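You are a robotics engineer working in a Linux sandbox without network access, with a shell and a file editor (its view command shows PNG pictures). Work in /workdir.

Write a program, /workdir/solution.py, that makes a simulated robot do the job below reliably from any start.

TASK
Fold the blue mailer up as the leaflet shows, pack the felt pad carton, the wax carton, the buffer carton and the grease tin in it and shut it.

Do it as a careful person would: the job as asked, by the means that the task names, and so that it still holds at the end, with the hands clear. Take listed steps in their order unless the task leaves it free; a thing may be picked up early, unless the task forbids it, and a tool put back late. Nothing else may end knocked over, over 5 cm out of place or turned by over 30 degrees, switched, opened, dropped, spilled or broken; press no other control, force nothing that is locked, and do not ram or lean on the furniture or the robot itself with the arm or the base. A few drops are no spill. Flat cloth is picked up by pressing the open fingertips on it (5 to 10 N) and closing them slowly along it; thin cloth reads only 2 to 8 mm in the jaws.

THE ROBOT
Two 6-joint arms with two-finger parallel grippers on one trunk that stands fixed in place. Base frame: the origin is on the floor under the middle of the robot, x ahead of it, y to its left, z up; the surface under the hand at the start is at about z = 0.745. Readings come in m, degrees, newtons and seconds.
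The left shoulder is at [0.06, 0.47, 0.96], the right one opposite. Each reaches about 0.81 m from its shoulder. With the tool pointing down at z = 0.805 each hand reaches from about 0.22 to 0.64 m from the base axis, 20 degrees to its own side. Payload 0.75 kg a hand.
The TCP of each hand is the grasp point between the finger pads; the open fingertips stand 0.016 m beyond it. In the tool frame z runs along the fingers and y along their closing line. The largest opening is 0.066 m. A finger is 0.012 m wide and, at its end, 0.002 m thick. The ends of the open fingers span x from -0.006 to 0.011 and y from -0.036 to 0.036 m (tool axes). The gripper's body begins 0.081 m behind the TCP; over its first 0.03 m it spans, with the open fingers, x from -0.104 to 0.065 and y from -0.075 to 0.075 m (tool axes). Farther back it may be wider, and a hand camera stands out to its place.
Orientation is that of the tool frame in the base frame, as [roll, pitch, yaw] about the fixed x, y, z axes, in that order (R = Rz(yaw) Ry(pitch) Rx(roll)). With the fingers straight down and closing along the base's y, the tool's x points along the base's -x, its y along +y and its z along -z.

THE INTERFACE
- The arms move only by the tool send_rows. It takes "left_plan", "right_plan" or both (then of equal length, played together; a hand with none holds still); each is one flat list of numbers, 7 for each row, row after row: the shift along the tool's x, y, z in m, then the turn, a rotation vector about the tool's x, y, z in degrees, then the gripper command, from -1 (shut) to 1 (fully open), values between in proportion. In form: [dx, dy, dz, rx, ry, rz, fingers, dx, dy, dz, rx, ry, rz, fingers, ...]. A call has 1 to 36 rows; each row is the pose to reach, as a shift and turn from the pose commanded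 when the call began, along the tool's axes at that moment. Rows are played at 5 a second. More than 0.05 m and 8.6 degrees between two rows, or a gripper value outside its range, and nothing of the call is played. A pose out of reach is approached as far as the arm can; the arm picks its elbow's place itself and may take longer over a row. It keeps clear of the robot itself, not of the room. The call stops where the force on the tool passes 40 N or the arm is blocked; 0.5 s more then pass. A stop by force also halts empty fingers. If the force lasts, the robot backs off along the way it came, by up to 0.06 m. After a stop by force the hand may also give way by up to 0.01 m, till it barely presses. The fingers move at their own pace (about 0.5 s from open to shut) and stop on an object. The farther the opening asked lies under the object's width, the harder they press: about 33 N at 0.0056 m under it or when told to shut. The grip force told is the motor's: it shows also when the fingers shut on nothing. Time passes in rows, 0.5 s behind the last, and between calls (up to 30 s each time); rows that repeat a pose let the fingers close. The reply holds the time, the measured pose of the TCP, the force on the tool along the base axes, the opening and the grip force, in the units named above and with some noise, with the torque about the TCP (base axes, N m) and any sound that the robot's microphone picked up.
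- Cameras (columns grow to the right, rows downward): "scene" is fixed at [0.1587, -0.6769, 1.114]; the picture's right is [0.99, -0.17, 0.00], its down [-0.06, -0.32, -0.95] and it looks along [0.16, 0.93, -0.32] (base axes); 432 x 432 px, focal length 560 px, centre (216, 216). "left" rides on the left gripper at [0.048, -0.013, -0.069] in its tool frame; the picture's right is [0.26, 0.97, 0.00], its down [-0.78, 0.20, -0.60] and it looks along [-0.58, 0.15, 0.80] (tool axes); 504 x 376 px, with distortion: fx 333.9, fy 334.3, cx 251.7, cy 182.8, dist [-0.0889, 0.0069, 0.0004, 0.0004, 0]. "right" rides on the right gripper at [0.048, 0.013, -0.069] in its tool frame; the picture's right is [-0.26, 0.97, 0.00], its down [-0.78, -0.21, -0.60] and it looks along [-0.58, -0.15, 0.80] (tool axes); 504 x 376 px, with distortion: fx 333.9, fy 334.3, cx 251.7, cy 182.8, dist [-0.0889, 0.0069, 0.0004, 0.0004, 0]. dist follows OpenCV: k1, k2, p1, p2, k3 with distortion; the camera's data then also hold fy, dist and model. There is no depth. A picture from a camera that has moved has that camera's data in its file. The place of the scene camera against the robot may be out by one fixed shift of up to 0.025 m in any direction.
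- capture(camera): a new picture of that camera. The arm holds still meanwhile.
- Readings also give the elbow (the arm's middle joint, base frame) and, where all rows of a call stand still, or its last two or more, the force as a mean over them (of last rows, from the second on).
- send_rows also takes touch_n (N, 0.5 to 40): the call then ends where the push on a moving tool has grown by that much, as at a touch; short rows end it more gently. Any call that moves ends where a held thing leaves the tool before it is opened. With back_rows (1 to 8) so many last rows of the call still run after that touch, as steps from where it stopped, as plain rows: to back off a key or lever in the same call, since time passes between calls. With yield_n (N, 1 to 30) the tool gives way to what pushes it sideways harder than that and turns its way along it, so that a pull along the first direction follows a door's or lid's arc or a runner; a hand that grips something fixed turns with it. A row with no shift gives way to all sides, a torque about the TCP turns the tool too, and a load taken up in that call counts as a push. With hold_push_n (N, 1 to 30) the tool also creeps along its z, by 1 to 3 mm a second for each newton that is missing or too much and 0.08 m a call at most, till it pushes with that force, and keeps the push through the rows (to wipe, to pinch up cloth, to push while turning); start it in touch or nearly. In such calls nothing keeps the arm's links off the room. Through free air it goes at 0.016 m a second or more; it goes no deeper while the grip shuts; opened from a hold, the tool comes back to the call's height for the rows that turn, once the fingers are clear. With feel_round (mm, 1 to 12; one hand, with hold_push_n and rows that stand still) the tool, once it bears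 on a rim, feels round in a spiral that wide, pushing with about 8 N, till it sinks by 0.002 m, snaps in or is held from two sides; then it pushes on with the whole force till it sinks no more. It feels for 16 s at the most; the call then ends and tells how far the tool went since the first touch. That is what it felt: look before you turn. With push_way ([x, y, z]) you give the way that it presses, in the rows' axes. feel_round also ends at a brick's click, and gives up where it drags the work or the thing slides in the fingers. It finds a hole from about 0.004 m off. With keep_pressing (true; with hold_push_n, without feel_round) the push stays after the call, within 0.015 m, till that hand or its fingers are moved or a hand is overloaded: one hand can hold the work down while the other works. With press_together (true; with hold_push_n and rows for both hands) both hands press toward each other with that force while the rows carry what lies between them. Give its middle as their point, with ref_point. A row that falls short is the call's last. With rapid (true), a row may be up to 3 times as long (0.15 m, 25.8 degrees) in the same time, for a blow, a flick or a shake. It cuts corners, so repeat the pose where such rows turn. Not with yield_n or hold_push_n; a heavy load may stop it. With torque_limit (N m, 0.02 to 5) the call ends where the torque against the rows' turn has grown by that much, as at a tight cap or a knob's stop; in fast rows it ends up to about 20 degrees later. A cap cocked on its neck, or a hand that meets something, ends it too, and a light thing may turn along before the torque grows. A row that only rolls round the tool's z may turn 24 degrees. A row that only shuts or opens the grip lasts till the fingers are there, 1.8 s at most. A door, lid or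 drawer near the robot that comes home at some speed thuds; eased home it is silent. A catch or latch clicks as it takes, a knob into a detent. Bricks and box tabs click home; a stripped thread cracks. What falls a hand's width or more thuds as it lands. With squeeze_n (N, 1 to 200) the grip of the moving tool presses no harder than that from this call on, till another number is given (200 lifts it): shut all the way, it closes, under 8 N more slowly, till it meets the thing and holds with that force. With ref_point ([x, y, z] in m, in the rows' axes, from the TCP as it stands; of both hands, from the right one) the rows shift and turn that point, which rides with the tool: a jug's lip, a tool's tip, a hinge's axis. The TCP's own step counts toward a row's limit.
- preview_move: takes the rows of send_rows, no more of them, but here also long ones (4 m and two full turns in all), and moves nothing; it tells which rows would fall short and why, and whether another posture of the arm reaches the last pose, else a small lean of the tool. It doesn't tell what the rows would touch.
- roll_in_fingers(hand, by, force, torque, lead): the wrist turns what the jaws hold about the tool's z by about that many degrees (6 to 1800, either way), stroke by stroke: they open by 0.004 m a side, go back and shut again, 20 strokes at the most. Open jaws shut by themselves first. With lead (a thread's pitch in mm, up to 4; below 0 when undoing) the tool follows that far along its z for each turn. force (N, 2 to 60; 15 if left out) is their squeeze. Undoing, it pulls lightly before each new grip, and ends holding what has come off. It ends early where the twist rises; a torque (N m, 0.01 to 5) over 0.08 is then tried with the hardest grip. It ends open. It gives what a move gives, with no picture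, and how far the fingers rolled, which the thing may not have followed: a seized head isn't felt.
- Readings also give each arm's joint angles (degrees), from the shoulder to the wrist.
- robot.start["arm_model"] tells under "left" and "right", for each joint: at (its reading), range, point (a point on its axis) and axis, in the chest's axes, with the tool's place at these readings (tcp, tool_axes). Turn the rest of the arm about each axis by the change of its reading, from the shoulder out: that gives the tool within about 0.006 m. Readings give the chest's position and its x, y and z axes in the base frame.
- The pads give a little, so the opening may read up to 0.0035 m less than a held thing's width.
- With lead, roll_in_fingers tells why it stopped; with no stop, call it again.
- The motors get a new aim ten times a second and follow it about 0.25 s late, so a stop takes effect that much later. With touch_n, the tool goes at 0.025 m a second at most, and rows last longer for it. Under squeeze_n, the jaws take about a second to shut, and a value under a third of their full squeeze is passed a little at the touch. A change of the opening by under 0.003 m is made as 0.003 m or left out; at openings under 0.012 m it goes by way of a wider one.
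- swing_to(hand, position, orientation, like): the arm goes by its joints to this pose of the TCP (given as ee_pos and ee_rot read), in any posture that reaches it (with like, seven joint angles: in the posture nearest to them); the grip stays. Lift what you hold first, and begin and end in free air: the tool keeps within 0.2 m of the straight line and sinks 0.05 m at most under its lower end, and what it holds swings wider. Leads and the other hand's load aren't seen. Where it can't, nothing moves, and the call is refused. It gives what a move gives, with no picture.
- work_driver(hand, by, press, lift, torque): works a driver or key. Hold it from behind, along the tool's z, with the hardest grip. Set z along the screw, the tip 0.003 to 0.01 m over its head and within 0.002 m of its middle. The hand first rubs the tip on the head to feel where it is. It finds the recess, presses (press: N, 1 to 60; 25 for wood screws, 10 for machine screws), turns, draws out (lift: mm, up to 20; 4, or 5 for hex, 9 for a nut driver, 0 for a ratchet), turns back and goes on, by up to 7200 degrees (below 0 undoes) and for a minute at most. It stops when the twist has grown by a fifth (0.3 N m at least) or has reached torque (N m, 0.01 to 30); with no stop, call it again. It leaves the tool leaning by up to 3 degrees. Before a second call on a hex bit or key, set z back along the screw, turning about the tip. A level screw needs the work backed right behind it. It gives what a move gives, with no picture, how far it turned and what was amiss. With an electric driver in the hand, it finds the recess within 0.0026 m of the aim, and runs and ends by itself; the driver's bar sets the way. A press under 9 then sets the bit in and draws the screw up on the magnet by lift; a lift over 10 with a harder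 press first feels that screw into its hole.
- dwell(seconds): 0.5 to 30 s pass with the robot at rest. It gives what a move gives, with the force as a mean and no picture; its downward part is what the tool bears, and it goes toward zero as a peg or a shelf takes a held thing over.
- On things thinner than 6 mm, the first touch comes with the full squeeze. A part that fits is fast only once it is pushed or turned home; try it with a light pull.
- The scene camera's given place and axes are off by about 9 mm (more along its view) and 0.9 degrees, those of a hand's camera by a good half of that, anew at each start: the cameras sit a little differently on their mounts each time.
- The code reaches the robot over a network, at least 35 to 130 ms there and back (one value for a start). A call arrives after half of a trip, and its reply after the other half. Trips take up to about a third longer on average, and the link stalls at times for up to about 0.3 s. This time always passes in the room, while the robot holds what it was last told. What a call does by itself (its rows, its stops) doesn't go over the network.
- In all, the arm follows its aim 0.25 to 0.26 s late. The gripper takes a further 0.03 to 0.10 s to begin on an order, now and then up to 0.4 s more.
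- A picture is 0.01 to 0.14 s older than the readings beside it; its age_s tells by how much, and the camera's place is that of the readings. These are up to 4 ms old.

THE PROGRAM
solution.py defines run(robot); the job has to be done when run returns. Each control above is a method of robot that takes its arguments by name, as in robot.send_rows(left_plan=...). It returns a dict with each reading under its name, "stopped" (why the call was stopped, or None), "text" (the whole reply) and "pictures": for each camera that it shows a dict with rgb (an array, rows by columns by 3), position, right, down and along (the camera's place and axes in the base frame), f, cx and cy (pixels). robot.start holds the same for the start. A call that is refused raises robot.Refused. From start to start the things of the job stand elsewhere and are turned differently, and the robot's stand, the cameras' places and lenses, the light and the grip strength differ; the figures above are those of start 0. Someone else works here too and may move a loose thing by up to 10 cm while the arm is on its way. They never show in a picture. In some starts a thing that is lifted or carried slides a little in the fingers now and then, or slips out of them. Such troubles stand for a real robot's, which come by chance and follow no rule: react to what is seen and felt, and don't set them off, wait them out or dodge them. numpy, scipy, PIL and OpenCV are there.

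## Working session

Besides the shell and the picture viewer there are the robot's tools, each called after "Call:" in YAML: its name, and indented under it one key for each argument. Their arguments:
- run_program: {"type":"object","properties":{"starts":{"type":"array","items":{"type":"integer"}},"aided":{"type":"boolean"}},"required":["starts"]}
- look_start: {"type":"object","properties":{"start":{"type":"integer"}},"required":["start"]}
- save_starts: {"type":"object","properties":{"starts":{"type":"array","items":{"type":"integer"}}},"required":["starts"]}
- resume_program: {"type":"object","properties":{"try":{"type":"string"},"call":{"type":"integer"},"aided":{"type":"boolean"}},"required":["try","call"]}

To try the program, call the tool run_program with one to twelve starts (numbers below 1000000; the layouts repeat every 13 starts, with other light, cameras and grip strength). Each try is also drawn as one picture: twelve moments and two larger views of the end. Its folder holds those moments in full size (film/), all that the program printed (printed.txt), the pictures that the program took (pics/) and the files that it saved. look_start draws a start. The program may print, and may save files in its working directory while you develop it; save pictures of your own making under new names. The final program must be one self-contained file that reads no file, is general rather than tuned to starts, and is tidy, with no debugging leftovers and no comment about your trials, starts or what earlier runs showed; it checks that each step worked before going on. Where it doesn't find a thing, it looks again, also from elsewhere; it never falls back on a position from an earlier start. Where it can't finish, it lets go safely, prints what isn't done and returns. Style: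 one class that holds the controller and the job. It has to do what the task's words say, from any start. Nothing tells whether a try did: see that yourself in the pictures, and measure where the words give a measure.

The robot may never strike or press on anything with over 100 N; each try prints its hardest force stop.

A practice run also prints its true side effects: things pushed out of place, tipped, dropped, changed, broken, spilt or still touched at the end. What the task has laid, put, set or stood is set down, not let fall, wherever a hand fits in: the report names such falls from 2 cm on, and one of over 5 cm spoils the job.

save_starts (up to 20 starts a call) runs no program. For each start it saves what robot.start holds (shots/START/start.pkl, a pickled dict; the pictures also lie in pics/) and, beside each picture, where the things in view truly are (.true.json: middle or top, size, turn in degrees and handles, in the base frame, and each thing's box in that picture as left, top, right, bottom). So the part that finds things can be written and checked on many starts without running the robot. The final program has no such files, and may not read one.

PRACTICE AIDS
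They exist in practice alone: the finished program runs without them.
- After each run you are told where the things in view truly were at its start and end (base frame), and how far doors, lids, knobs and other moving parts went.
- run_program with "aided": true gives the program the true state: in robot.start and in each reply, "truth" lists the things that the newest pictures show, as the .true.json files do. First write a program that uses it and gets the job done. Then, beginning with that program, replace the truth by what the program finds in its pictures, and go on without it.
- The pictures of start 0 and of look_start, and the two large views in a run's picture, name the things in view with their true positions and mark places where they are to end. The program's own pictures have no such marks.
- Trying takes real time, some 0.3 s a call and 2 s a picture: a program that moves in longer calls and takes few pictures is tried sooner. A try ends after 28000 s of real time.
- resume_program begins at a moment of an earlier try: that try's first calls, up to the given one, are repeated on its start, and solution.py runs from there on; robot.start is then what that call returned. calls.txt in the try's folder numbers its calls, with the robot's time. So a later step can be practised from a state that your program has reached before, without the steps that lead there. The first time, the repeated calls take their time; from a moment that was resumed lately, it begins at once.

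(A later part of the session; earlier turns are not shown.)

```bash
cd /workdir && ls runs | tail -15 && cat dev/chk.py && cmp solution.py dev/clean_135.py && echo same
```

```text
134_start110
134_start61
134_start77
135_start100
135_start101
135_start102
135_start91
135_start92
135_start93
135_start94
135_start95
135_start96
135_start97
135_start98
135_start99
"""chk.py RUN... : for each run, the hand picture that best shows the four goods in the box, and the last scene frame."""
import json,sys,glob,cv2,numpy as np,os
tiles=[]
for r in sys.argv[1:]:
    d=glob.glob(f'/workdir/runs/{r}')[0]; T={int(l.split()[0]):float(l.split()[1]) for l in open(d+'/calls.txt') if l.split()[0].isdigit()}
    P=sorted(glob.glob(d+'/pics/*_right.png'),key=lambda p:int(os.path.basename(p).split('_')[0])); L=[]
    for p in P[len(P)*6//10:]:
        im=cv2.imread(p); f=cv2.GaussianBlur(im.astype('f'),(0,0),1); b,g,rr=np.moveaxis(f,2,0)
        blue=(b-1.4*rr>8).astype(np.uint8); n,lab,st,_=cv2.connectedComponentsWithStats(blue)
        if n<2: continue
        m=(lab==1+st[1:,4].argmax()).astype(np.uint8); C,_=cv2.findContours(m,cv2.RETR_EXTERNAL,cv2.CHAIN_APPROX_SIMPLE); full=np.zeros_like(m); cv2.drawContours(full,C,-1,1,-1)
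        hole=(full>0)&(m==0)&(f.max(2)>60); k=hole.sum()
        if 0<k<30000 and json.load(open(p[:-3]+'json'))['along'][2]<-.93: L.append((k,p,np.argwhere(hole).mean(0)))
    best=[l for l in L if l[0]>.6*max(x[0] for x in L)][-1]
    im=cv2.imread(best[1]); y,x=np.clip(np.int32(best[2]),130,[376-130,504-130]); a=im[y-130:y+130,x-130:x+130]
    e=cv2.imread(sorted(glob.glob(d+'/film/*.png'))[-1]); w=e.shape[1]//2; h=e.shape[0]; e=cv2.resize(e[:,w-h//2:w+h//2],(260,260))
    t=np.vstack([a,e]); cv2.putText(t,r+' '+os.path.basename(best[1])[:4],(3,14),0,.5,(0,255,255),1); tiles.append(t)
cv2.imwrite('/tmp/chk.png',np.hstack(tiles))
same
```

```bash
cd /workdir && cat runs/135_start101/printed.txt; wc -l runs/135_start101/calls.txt; ls runs/135_start101; cat dev/tp.py
```

```text
right side locked: the right arm was stopped: out of reach
felt pad carton carried: the mailer has been moved
felt pad carton packed: the left arm was stopped: out of reach
felt pad carton packed: the mailer is not made out
felt pad carton packed: the mailer is not made out
felt pad carton packed: the mailer is not made out
the right hand could not draw back: the right arm cannot follow its way
Not done (the outcome cannot be seen): felt pad carton packed, wax carton packed, buffer carton packed, grease tin packed, flap folded, right wing folded, left wing folded, lid shut, board back in its place, lid still shut.
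810 runs/135_start101/calls.txt
calls.txt
film
film.png
pics
printed.txt
solution.py
"""tp.py RUN T0 T1 [cams] [cols] [scale]: the program's pictures between two times."""
import sys,glob,cv2,json,numpy as np,os
a=sys.argv; d=glob.glob(f'/workdir/runs/{a[1]}')[0]; T=[(int(l.split()[0]),float(l.split()[1])) for l in open(d+'/calls.txt') if l.split()[-1]=='capture']
cams=a[4] if len(a)>4 else 'slr'; cols=int(a[5]) if len(a)>5 else 3; sc=float(a[6]) if len(a)>6 else .8; ims=[]
P=[p for p in sorted(glob.glob(d+'/pics/*.png'),key=lambda p:int(os.path.basename(p).split('_')[0])) if not os.path.basename(p).startswith('000')]; assert len(P)==len(T),(len(P),len(T))
for p,(n,t) in zip(P,T):
    c=os.path.basename(p)[:-4].split('_')[1]
    if float(a[2])<=t<=float(a[3]) and c[0] in cams:
        im=cv2.imread(p); J=json.load(open(p[:-3]+'json'))
        if c!='scene' and J['down'][2]>0: im=im[::-1,::-1]
        if c=='scene': im=np.pad(cv2.resize(im,(376,376),interpolation=cv2.INTER_AREA),((0,0),(64,64),(0,0)))
        im=cv2.resize((255*(im/255.)**.75).astype(np.uint8),None,fx=sc,fy=sc,interpolation=cv2.INTER_AREA); cv2.putText(im,f'{n} {c[0]} {t}',(3,14),0,.5,(0,255,255),1); ims.append(im)
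print(len(ims))
while len(ims)%cols: ims.append(np.zeros_like(ims[0]))
cv2.imwrite('/tmp/a.png',np.vstack([np.hstack(ims[r:r+cols]) for r in range(0,len(ims),cols)]))
```

```bash
cd /workdir && python3 dev/chk.py 135_start91 135_start92 135_start93 135_start94 135_start95 135_start96 && cp /tmp/chk.png /tmp/chk1.png && python3 dev/chk.py 135_start97 135_start98 135_start99 135_start100 135_start102 && cp /tmp/chk.png /tmp/chk2.png
```

```text
(no output)
```

View /tmp/chk1.png

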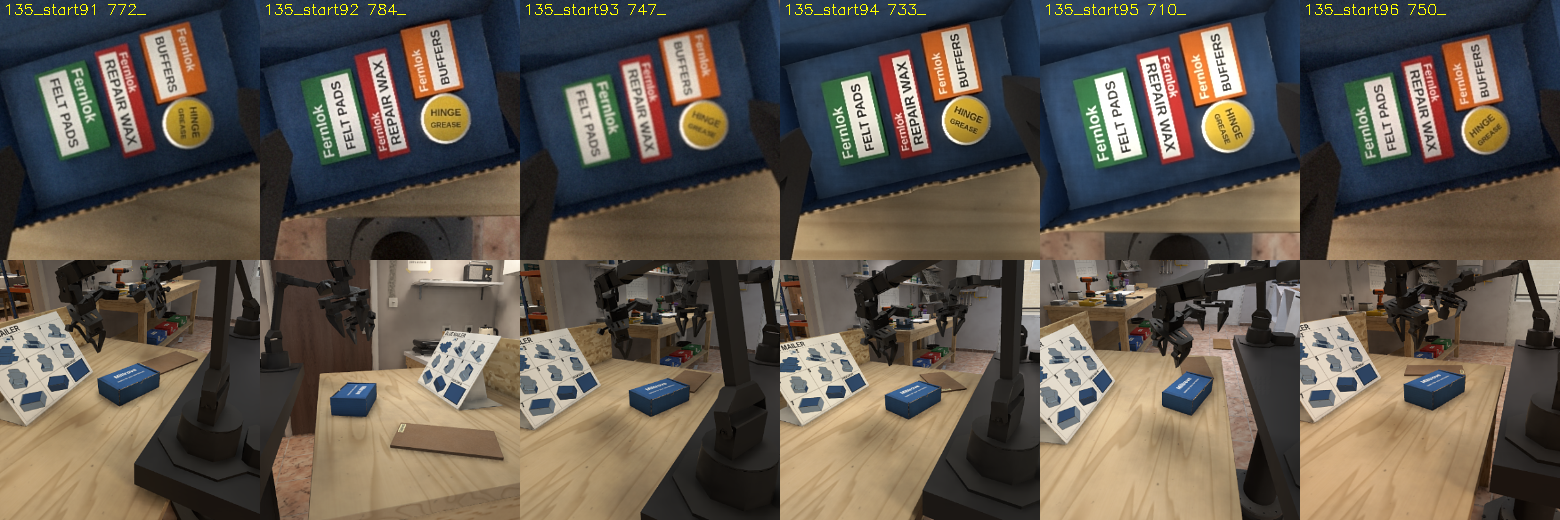

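View /tmp/chk2.png

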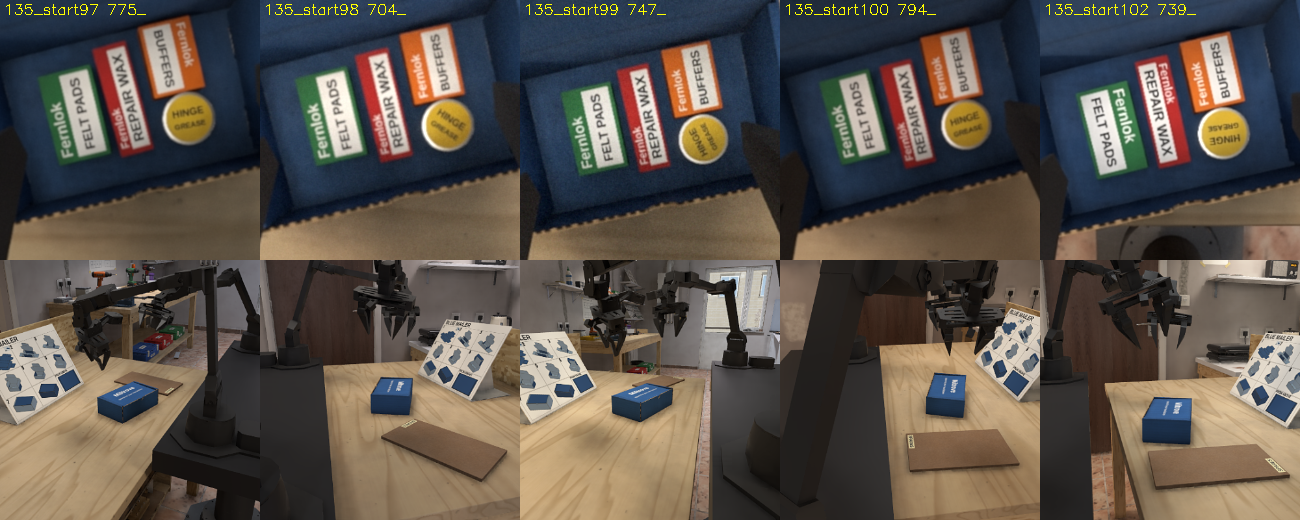

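View /workdir/runs/135_start101/film.png

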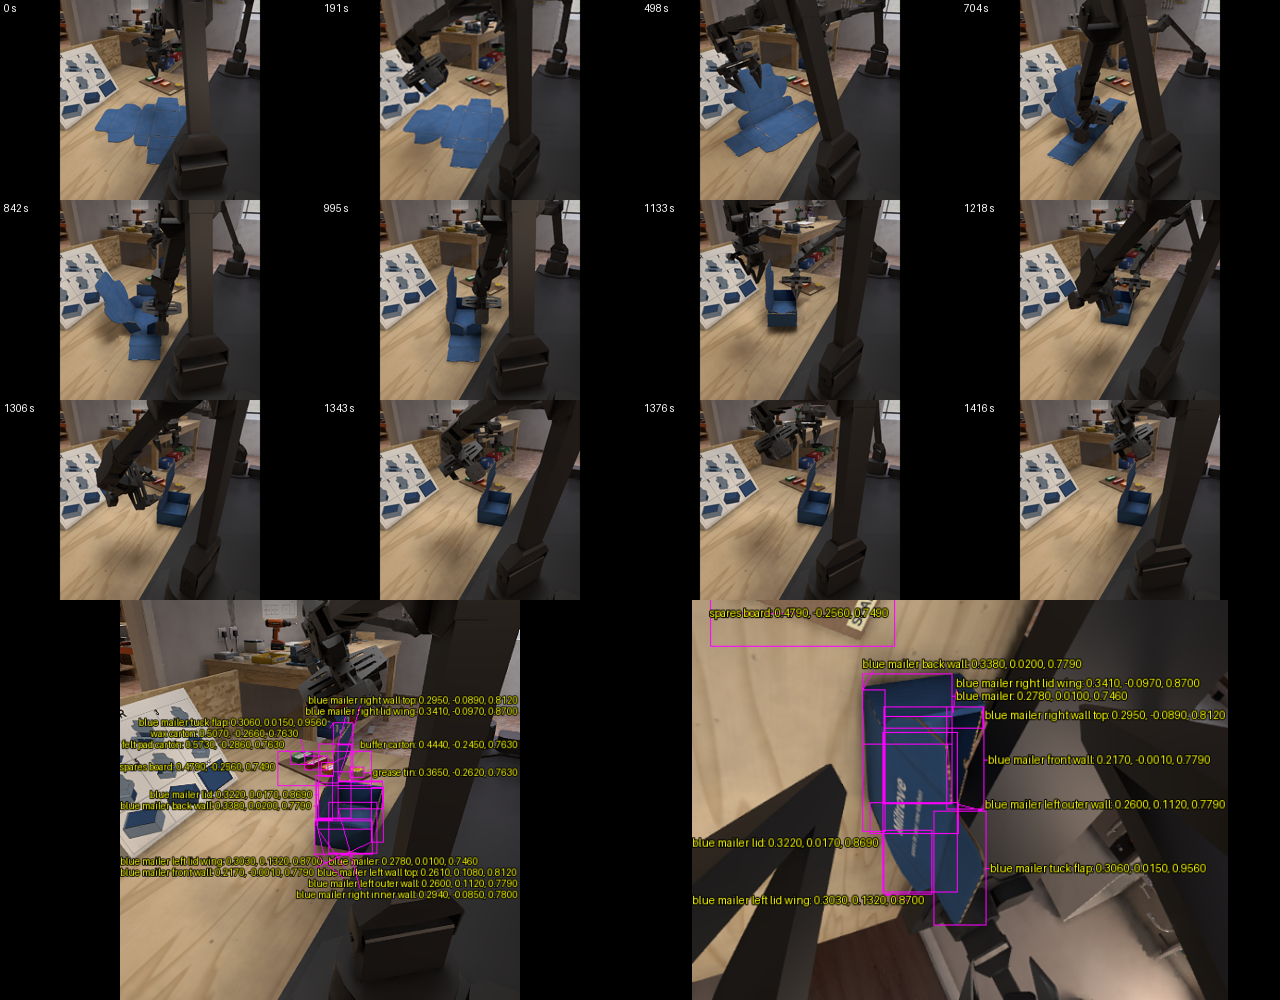

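```bash
cd /workdir && python3 dev/tp.py 135_start101 1120 1345 slr 5 .6; awk '$2>1120 && $2<1345' runs/135_start101/calls.txt | tr '\n' ';' | cut -c1-6000
```

```text
38
606 1123.3 s send_rows;607 1125.9 s send_rows;608 1127.2 s send_rows;609 1129.0 s send_rows;610 1133.0 s send_rows;611 1133.0 s capture;612 1133.1 s capture;613 1137.7 s send_rows;614 1138.9 s swing_to;615 1141.0 s send_rows;616 1145.2 s send_rows;617 1147.9 s send_rows;618 1152.3 s send_rows;619 1155.7 s send_rows;620 1155.7 s capture;621 1155.8 s capture;622 1159.6 s send_rows;623 1163.1 s send_rows;624 1165.0 s send_rows;625 1167.2 s send_rows;626 1168.1 s send_rows;627 1170.9 s send_rows;628 1175.0 s send_rows;629 1175.8 s swing_to;630 1176.5 s swing_to;631 1177.3 s send_rows;632 1178.1 s send_rows;633 1179.5 s send_rows;634 1180.4 s send_rows;635 1182.0 s send_rows;636 1183.3 s send_rows;637 1184.8 s send_rows;638 1186.0 s send_rows;639 1187.5 s send_rows;640 1188.9 s send_rows;641 1190.0 s send_rows;642 1191.7 s send_rows;643 1192.4 s send_rows;644 1193.7 s send_rows;645 1195.1 s send_rows;646 1196.0 s send_rows;647 1200.4 s send_rows;648 1201.6 s swing_to;649 1204.6 s send_rows;650 1204.6 s capture;651 1204.7 s capture;652 1208.5 s send_rows;653 1208.5 s capture;654 1208.6 s capture;655 1211.1 s send_rows;656 1214.0 s send_rows;657 1215.2 s send_rows;658 1217.8 s send_rows;659 1217.8 s capture;660 1217.9 s capture;661 1218.8 s send_rows;662 1220.1 s send_rows;663 1221.5 s send_rows;664 1222.9 s send_rows;665 1225.3 s send_rows;666 1225.3 s capture;667 1225.4 s capture;668 1225.5 s capture;669 1227.7 s send_rows;670 1228.7 s send_rows;671 1228.7 s capture;672 1232.1 s send_rows;673 1235.3 s send_rows;674 1236.3 s send_rows;675 1237.2 s send_rows;676 1238.2 s send_rows;677 1239.1 s send_rows;678 1240.0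 s send_rows;679 1240.1 s capture;680 1242.0 s send_rows;681 1245.2 s send_rows;682 1246.7 s send_rows;683 1250.5 s send_rows;684 1253.1 s send_rows;685 1253.1 s capture;686 1253.2 s capture;687 1256.0 s send_rows;688 1259.3 s send_rows;689 1262.0 s send_rows;690 1263.5 s send_rows;691 1264.5 s send_rows;692 1267.2 s send_rows;693 1268.6 s send_rows;694 1269.3 s swing_to;695 1270.5 s send_rows;696 1272.0 s send_rows;697 1272.8 s swing_to;698 1273.5 s swing_to;699 1274.8 s send_rows;700 1276.5 s send_rows;701 1277.2 s swing_to;702 1281.9 s send_rows;703 1282.8 s send_rows;704 1282.9 s capture;705 1284.3 s send_rows;706 1285.2 s send_rows;707 1285.2 s capture;708 1288.2 s send_rows;709 1289.2 s send_rows;710 1289.2 s capture;711 1292.1 s send_rows;712 1293.0 s send_rows;713 1293.1 s capture;714 1295.4 s send_rows;715 1299.7 s send_rows;716 1299.7 s capture;717 1299.8 s capture;718 1299.9 s capture;719 1304.2 s send_rows;720 1306.0 s send_rows;721 1306.0 s capture;722 1306.1 s capture;723 1306.2 s capture;724 1310.8 s send_rows;725 1313.0 s send_rows;726 1313.0 s capture;727 1313.1 s capture;728 1313.1 s capture;729 1320.1 s send_rows;730 1320.9 s send_rows;731 1320.9 s capture;732 1321.0 s capture;733 1323.6 s send_rows;734 1324.4 s swing_to;735 1325.1 s swing_to;736 1325.9 s swing_to;737 1327.0 s send_rows;738 1328.5 s send_rows;739 1329.3 s swing_to;740 1330.0 s swing_to;741 1331.8 s send_rows;742 1332.5 s swing_to;743 1335.5 s send_rows;744 1337.5 s send_rows;745 1337.6 s capture;746 1337.7 s capture;747 1337.7 s capture;748 1341.8 s send_rows;749 1343.2 s send_rows;750 1343.2 s capture;751 1343.3 s capture;752 1343.4 s capture;
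```

View /tmp/a.png

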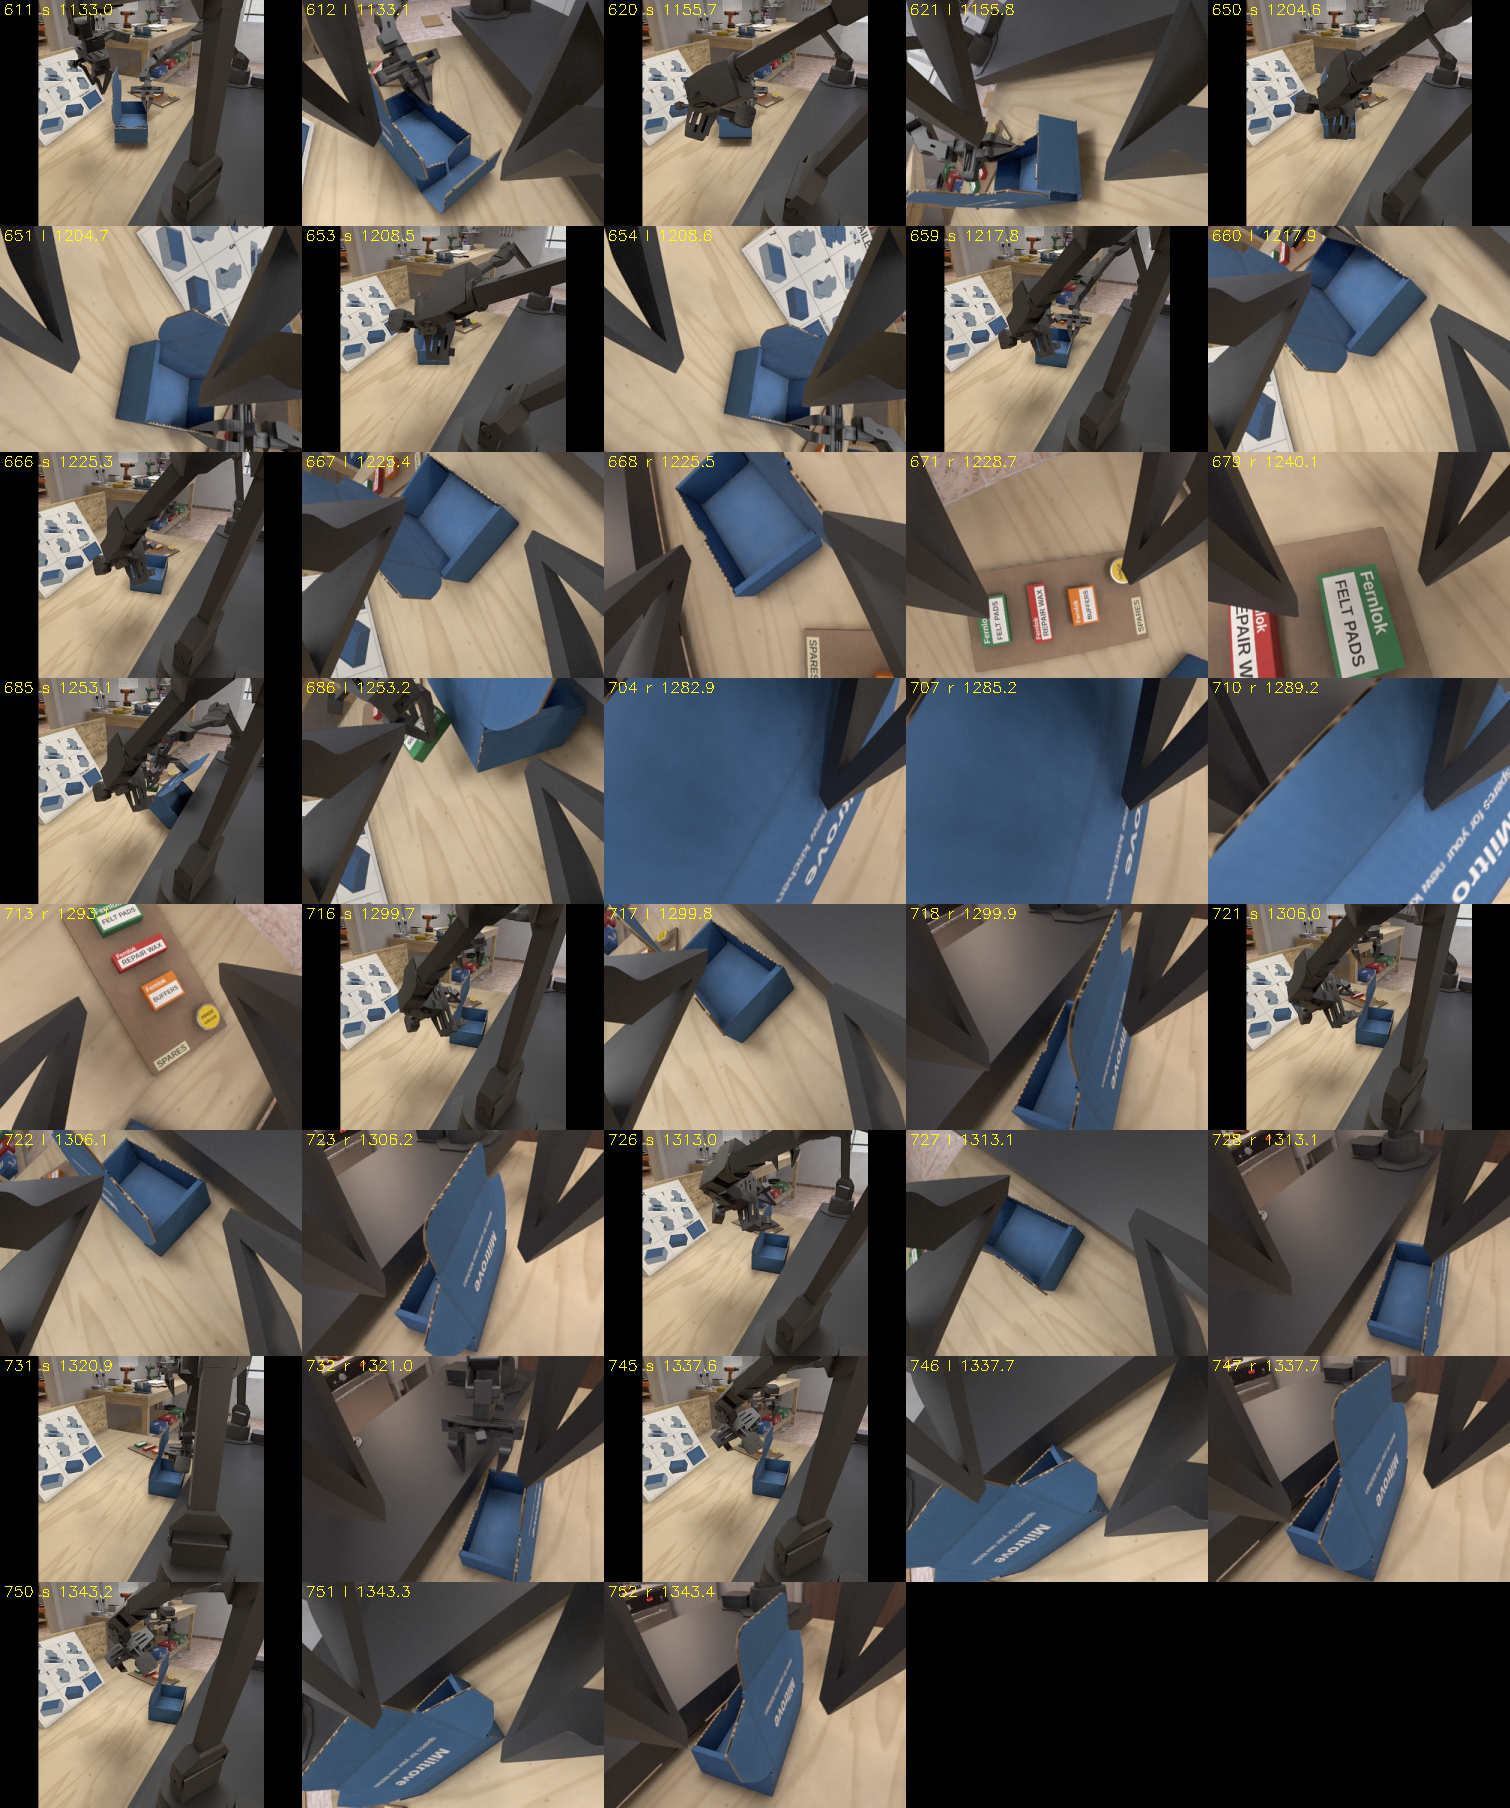

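```bash
cd /workdir && cat s/60_steps.py
```

```text
    # ---- the job ----

    def let_go(self, back=60):
        """Takes the holding hand off the mailer."""
        hand, pinned = self.holder, self.hold and self.hold[0] == self.pin_base
        self.holder = self.hold = None
        if hand:
            if not pinned:
                self.nudge(hand, force=(0, 0, 0), rest=0)
                self.grip(hand, max(self.opening[hand], 36))
            self.release(hand, back, 10)

    def back_off(self):
        """Opens both hands and draws them back as far as they can be, the holding one last."""
        hands = sorted(HANDS, key=lambda hand: hand == self.holder)
        self.holder = self.hold = self.carried = None
        for hand in hands:
            try:
                self.anchor(hand)
                if self.fingertip(hand)[2] < 260:
                    self.grip(hand, min(self.last[f"{hand}_width"] * 1000 + 14, OPEN))
                    self.release(hand, 70, 20)
                else:
                    self.nudge(hand, (0, 50 * SIDE[hand], 0))
                self.anchor(hand)
            except (RuntimeError, self.robot.Refused) as trouble:
                print(f"the {hand} hand could not draw back: {trouble}")

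    def secure(self, *hold):
        """Holds the mailer in a certain way, given as a method, a hand and what else that takes."""
        if hold != self.hold:
            if self.hold:
                self.let_go()
                self.survey()
            hold[0](*hold[1:])
            self.holder, self.hold = hold[1], hold
            self.survey()

    def is_at(self, goal, within=(15, 18, 6)):
        return (np.abs(self.place - goal) < within).all()

    def make_way(self, hand, goal):
        """Draws the other hand back if a hand is to move the mailer toward it."""
        nearer = SIDE[hand] * (self.place[1] - goal[1])
        if nearer > 30:
            self.park(self.other(hand), min(360 + nearer, 500))

    def bring(self, hand, goal, hold=None):
        """Has a hand clamp the front wall, or take another hold, and keep the mailer so at a place."""
        self.secure(hold or self.clamp, hand)
        if not self.is_at(goal, (12, 12, 5)):
            self.make_way(hand, goal)
            self.drag(hand, goal)
            self.survey()

    def seek_blank(self):
        """Finds the flat blank in the scene picture and the left hand's, looking round for it if need be."""
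        for spot in (None, (380, 220), (380, 380), (400, 60)):
            if spot:
                self.look_from("left", self.lookouts("left", spot, (380, 430)))
            if self.find_blank([self.sample_mailer(self.view(camera), True) for camera in ("left", "scene")]):
                return
        raise RuntimeError("the blank is not found")

    def take_bearings(self, count):
        """Calibrates with so many pictures a hand, and anew from the old values where these do not agree."""
        for _ in range(3):
            known = copy.deepcopy((self.offset, self.stand, self.mount))
            if self.calibrate(count):
                return
            self.offset, self.stand, self.mount = known
            self.seek_blank()
        raise RuntimeError("the cameras do not agree on the blank")

    def shift_board(self, goal, names):
        """Drags the board, with these goods on it, toward a place."""
        spots = [(u, v, 0) for u in range(-60, 61, 6) for v in (-20, 0, 20)]
        for _ in range(5):
            place = self.things["board"]
            if np.linalg.norm(goal - place[:2]) < 18:
                return
            self.things["board"] = self.slide("right", place, goal, spots, BOARD[2], 20, ["board"])
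            self.survey_goods(names)

    def arrange_board(self, names):
        """Drags the board to the right, out of the mailer's way, and so near that these goods on it are in reach."""
        board = self.things["board"]
        edge = self.box_corners(board, *BOARD)[:, 1].max()
        aside = max(min(edge + 105, board[1] - self.table_end - 80), 0)
        x, y = (np.array([self.things[name][:2] for name in names]) - [0, aside] - SHOULDER["right"][:2]).T
        self.shift_board(board[:2] - [max((x - np.sqrt(REACH ** 2 - y ** 2)).max(), 0), aside], names)

    def shift_blank(self, goal):
        """Drags and turns the blank, while its front wall lies flat, till it is near to a place."""
        for _ in range(7):
            if self.is_at(goal):
                return
            self.let_go()
            turn = np.clip(goal[2] - self.place[2], -25, 25) * (not self.is_at(goal, (999, 999, 6)))
            spot = goal[:2] - self.turned_place(turn)[:2] + self.place[:2]
            if np.linalg.norm(spot - self.place[:2]) > (35 if turn else 0):
                self.park("right", 500)
                spots = [(u, 0, toward) for u in (-15, 15) for toward in (0, 45, 90, 135)]
                self.place = self.slide("left", self.place, spot, spots, CARD, 16)
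            else:
                self.turn_blank(turn)
            self.survey()

    def look_round(self):
        """Gets to know the table: the blank, the leaflet that leans behind it, and the board with the goods."""
        self.seek_blank()
        if not self.bearings:
            self.take_bearings(4)
        back = self.to_base(self.panel_points["flap"])[:, 0].max() + 25
        self.obstacles["leaflet"] = np.array([(back + 0.4 * z, self.place[1] + aside, TABLE + z)
                                              for aside in range(-260, 261, 20) for z in range(0, 261, 20)])
        self.survey_goods(GOODS)
        self.home = self.things["board"]

    def lay_out(self):
        """Puts the blank where both arms reach it, clear of the board and the leaflet."""
        for _ in range(2):
            self.arrange_board(list(GOODS))
        self.survey()
        y = max(self.box_corners(self.things["board"], *BOARD)[:, 1].max() + 260, 160)
        spots = {"back": np.array([np.clip(self.bearings[0][0][0] + 15, 315, 340), y, 5]), "front": np.array([420, y, -18])}
        self.shift_blank(spots["back"])
        self.take_bearings(7)
        self.spots = spots

    def raise_wall(self, end):
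        """Does the next thing toward standing a wall up: prising its ear off the table, or swinging it by that ear."""
        wall = f"{end} wall"
        if not self.is_at(self.spots[end], (22, 25, 8)):
            self.shift_blank(self.spots[end])
        self.secure(self.pin_base, "right", wall)
        if self.angles[wall] + self.angles[f"left {end} ear"] < 9 and self.angles[wall] < 20:
            self.pry_ear("left", end, 6)
        else:
            self.fold_wall("left", end)

    def tuck_ear(self, side, end):
        self.bring(self.other(side), (410, 170, 0))
        self.right_back_wall(side)
        self.fold_ear(side, side, end)

    def right_back_wall(self, hand, least=70):
        """Pushes the back wall upright by a wing, if it leans."""
        if self.angles["back wall"] < least:
            self.push_panel(hand, "back wall", (190, SIDE[hand] * 130), self.angles["back wall"] - 10, 94,
                            self.leaning(-90 * SIDE[hand], 90, (10, 61)), 1, f"{hand} wing")
            self.survey("back wall")

    def raise_side(self, side):
        """Bends a side up. Once the other side holds the walls upright, ears that stick out would be in its way."""
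        self.bring(self.other(side), (410, 185, 10) if side == "right" else (425, 65, 27))
        if self.is_locked(self.other(side)):
            for end in ("back", "front"):
                self.fold_ear(side, side, end)
        self.lift_side(side)

    def curl_side(self, side):
        self.bring(self.other(side), (370, 80, 15) if side == "right" else (425, 65, 27))
        self.crease_side(side)

    def turn_side_in(self, side, spot):
        """Rolls a side down into a pinch. For the first side, the back and front walls are held upright in turn."""
        holder, wall = self.other(side), f"{side} outer wall"
        first = not self.is_locked(holder)
        if self.angles[wall] < 37:
            self.push_panel(side, wall, (0, SIDE[side] * 158), self.angles[wall] - 14, 92,
                            self.leaning(-90 * SIDE[side], 50, (30, 51)), 4)
            self.angles[wall] = 45
            self.survey(*self.chain(side, 0))
        if first:
            self.bring(holder, spot, self.clamp_ear)
        self.roll_side(side)
        self.angles.update(self.chain(side, 90, 60, 118))
        if first:
            self.let_go(50)
            self.holder = side
            self.survey()
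            self.clamp(holder, 8)
            self.holder, self.hold = holder, (self.clamp, holder)

    def lock_side(self, side):
        """Works a side home till it clicks. One that was left standing short of that is pressed, or else gripped anew."""
        holder, spot = self.other(side), (380, 125, 28) if side == "right" else (425, 65, 27)
        self.bring(holder, spot)
        standing = self.angles[f"{side} outer wall"] > 80
        if self.angles[f"{side} wall top"] < 35 and not standing and not self.clicked:
            self.curl_side(side)
            return
        if standing and not self.clicked:
            self.angles.update(self.chain(side, 90, 75, 105))
            self.press_side(side)
        if not self.clicked:
            if standing:
                self.clamp_side(side, 4, -10, 20)
            else:
                self.turn_side_in(side, spot)
            self.nudge(holder, force=(0, 0, -8))
            self.click_side(side)
            self.nudge(side, force=(0, 0, 0), rest=0)
            self.grip(side, 30)
            self.release(side, 70, 10)
            self.nudge(holder, force=(0, 0, -16))
        if self.clicked:
            locked = {**self.chain(side, 89.5, 81, 99), f"{side} front ear": 89.5, f"{side} back ear": 89.5}
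            self.angles.update({**locked, "back wall": 88, "front wall": 88})
            self.locked.update(locked)
            self.clicked = False
        else:
            self.angles.update(self.chain(side, 45, 60, 55))

    def is_locked(self, side):
        return f"{side} inner wall" in self.locked

    def is_packed(self, name):
        u, v, _ = self.to_mailer(self.box_corners(self.things[name], *GOODS[name][:2], 0)).T
        return np.abs(u - 3).max() < 62 and np.abs(v).max() < 88

    def look_inside(self, names):
        """Looks into the mailer for these goods; returns those that are not seen there."""
        names = set(names)
        for toward in (0, 90, -90):
            view = self.look_from("right", self.lookouts("right", self.place[:2], (250, 290), self.place[2] + toward, 45, (0, 15)))
            for name in sorted(names):
                place = self.find_goods(view, name, CARD)
                if place is not None and self.footing(place) == CARD:
                    self.mark(name, place, *GOODS[name][:2], CARD + GOODS_HEIGHT)
                    names.remove(name)
            if not names:
                break
        return names

    def pack(self, name):
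        if not self.is_at(PACKING_PLACE):
            self.bring(self.holder or "left", PACKING_PLACE)
        if self.holder:
            self.let_go()
            self.survey()
        self.survey_goods([name] if self.footing(self.things[name]) != CARD else [])
        place = self.things[name]
        if self.footing(place) == BOARD[2] and np.linalg.norm(place[:2] - SHOULDER["right"][:2]) > REACH + 25:
            self.arrange_board([name])
        self.attempt(f"{name} carried", self.carry, name)
        self.survey_goods(self.look_inside([name]))

    def crease_lid(self, hand, fold):
        if not self.is_at(SHUTTING_PLACE):
            self.bring("left", SHUTTING_PLACE)
        self.secure(self.clamp_side, self.other(hand))
        fold(hand)

    def shut(self):
        """Swings the lid down with its flap tucked in, or presses it home where it only stands ajar."""
        if self.angles["lid"] < 68:
            self.secure(self.press_ridge, "left")
            self.shut_lid("right")
            self.release("right")
            self.let_go()
        else:
            self.push_panel("left" if self.place[1] > 120 else "right", "lid", (228, 0), self.angles["lid"] - 8, 91,
                            self.leaning(0, 180, (0, 31)), 18)
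        self.angles.update(lid=90, flap=90)

    def tidy_up(self):
        """Slides the shut mailer out of the way, and the board back to where it stood."""
        self.survey()
        self.survey_goods([])
        if np.linalg.norm(self.home[:2] - self.things["board"][:2]) > 18:
            goal = np.array([self.place[0], self.box_corners(self.home, *BOARD)[:, 1].max() + 160])
            if goal[1] > self.place[1] + 20:
                self.place = self.slide("left", self.place, goal, [(0, 0, 90), (0, 0, 0)], 68, 12, ["lid"])
                self.survey()
                if goal[1] > self.place[1] + 35:
                    return
            self.shift_board(self.home[:2], [])

    def steps(self):
        """The job in its order: what is to be so, how to tell, how to work toward it, and what hinges that turns."""
        def past(name, angle):
            return lambda: self.angles[name] > angle

        yield "blank and goods found", lambda: self.home is not None, self.look_round, None, 3
        yield "blank laid out", lambda: self.spots is not None, self.lay_out, None, 3
        for end in ("back", "front"):
            yield (f"{end} wall up", past(f"{end} wall", 68), lambda: self.raise_wall(end), [f"{end} wall", f"right {end} ear", f"left {end} ear"], 8)
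        for side in HANDS:
            for end in ("front", "back"):
                yield (f"{side} {end} ear in", past(f"{side} {end} ear", 68), lambda: self.tuck_ear(side, end),
                       [f"{end} wall", f"{side} {end} ear"], 3)
        for side in HANDS[::-1]:
            hinges = ["back wall", *self.chain(side, 0)]
            yield f"{side} side raised", past(f"{side} outer wall", 20), lambda: self.raise_side(side), hinges, 3
            yield f"{side} side creased", past(f"{side} wall top", 40), lambda: self.curl_side(side), hinges, 3
            yield f"{side} side locked", lambda: self.is_locked(side), lambda: self.lock_side(side), hinges, 6
        for name in GOODS:
            yield f"{name} packed", lambda: self.is_packed(name), lambda: self.pack(name), [], 6
        yield "flap folded", past("flap", 62), lambda: self.crease_lid("right", self.fold_flap), ["lid", "flap"], 3
        for hand in HANDS[::-1]:
            yield f"{hand} wing folded", past(f"{hand} wing", 80), lambda: self.crease_lid(hand, self.fold_wing), ["lid", f"{hand} wing"], 3
        yield "lid shut", past("lid", 86), self.shut, ["lid"], 3
        yield ("board back in its place", lambda: np.linalg.norm(self.home[:2] - self.things["board"][:2]) < 25,
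               self.tidy_up, ["lid"], 5)
        yield "lid still shut", past("lid", 86), self.shut, ["lid"], 3

    def attempt(self, what, work, *arguments):
        """Tells whether a piece of work went through; if not, says why and draws the hands back."""
        try:
            work(*arguments)
        except (RuntimeError, self.robot.Refused) as trouble:
            print(f"{what}: {trouble}")
            self.note_trouble()
            self.back_off()
            return False
        return True

    def see_to(self, what, done, work, hinges, tries):
        """Works at a step and looks at the outcome, till it is done or the tries are used up."""
        for _ in range(tries):
            if done():
                return
            self.attempt(what, work)
            if hinges is not None and not any(self.attempt(what, self.survey, *hinges) for _ in range(3)):
                raise RuntimeError("the outcome cannot be seen")
        if not done():
            raise RuntimeError(f"no success in {tries} tries")

    def run(self):
        """Does the job; where it cannot, it lets go and says what is left undone."""
        steps = self.steps()
        for step in steps:
            try:
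                self.see_to(*step)
            except (RuntimeError, self.robot.Refused) as trouble:
                self.back_off()
                print(f"Not done ({trouble}): {', '.join([step[0], *(rest[0] for rest in steps)])}.")
                return
        print("The mailer is folded, packed and shut.")
```

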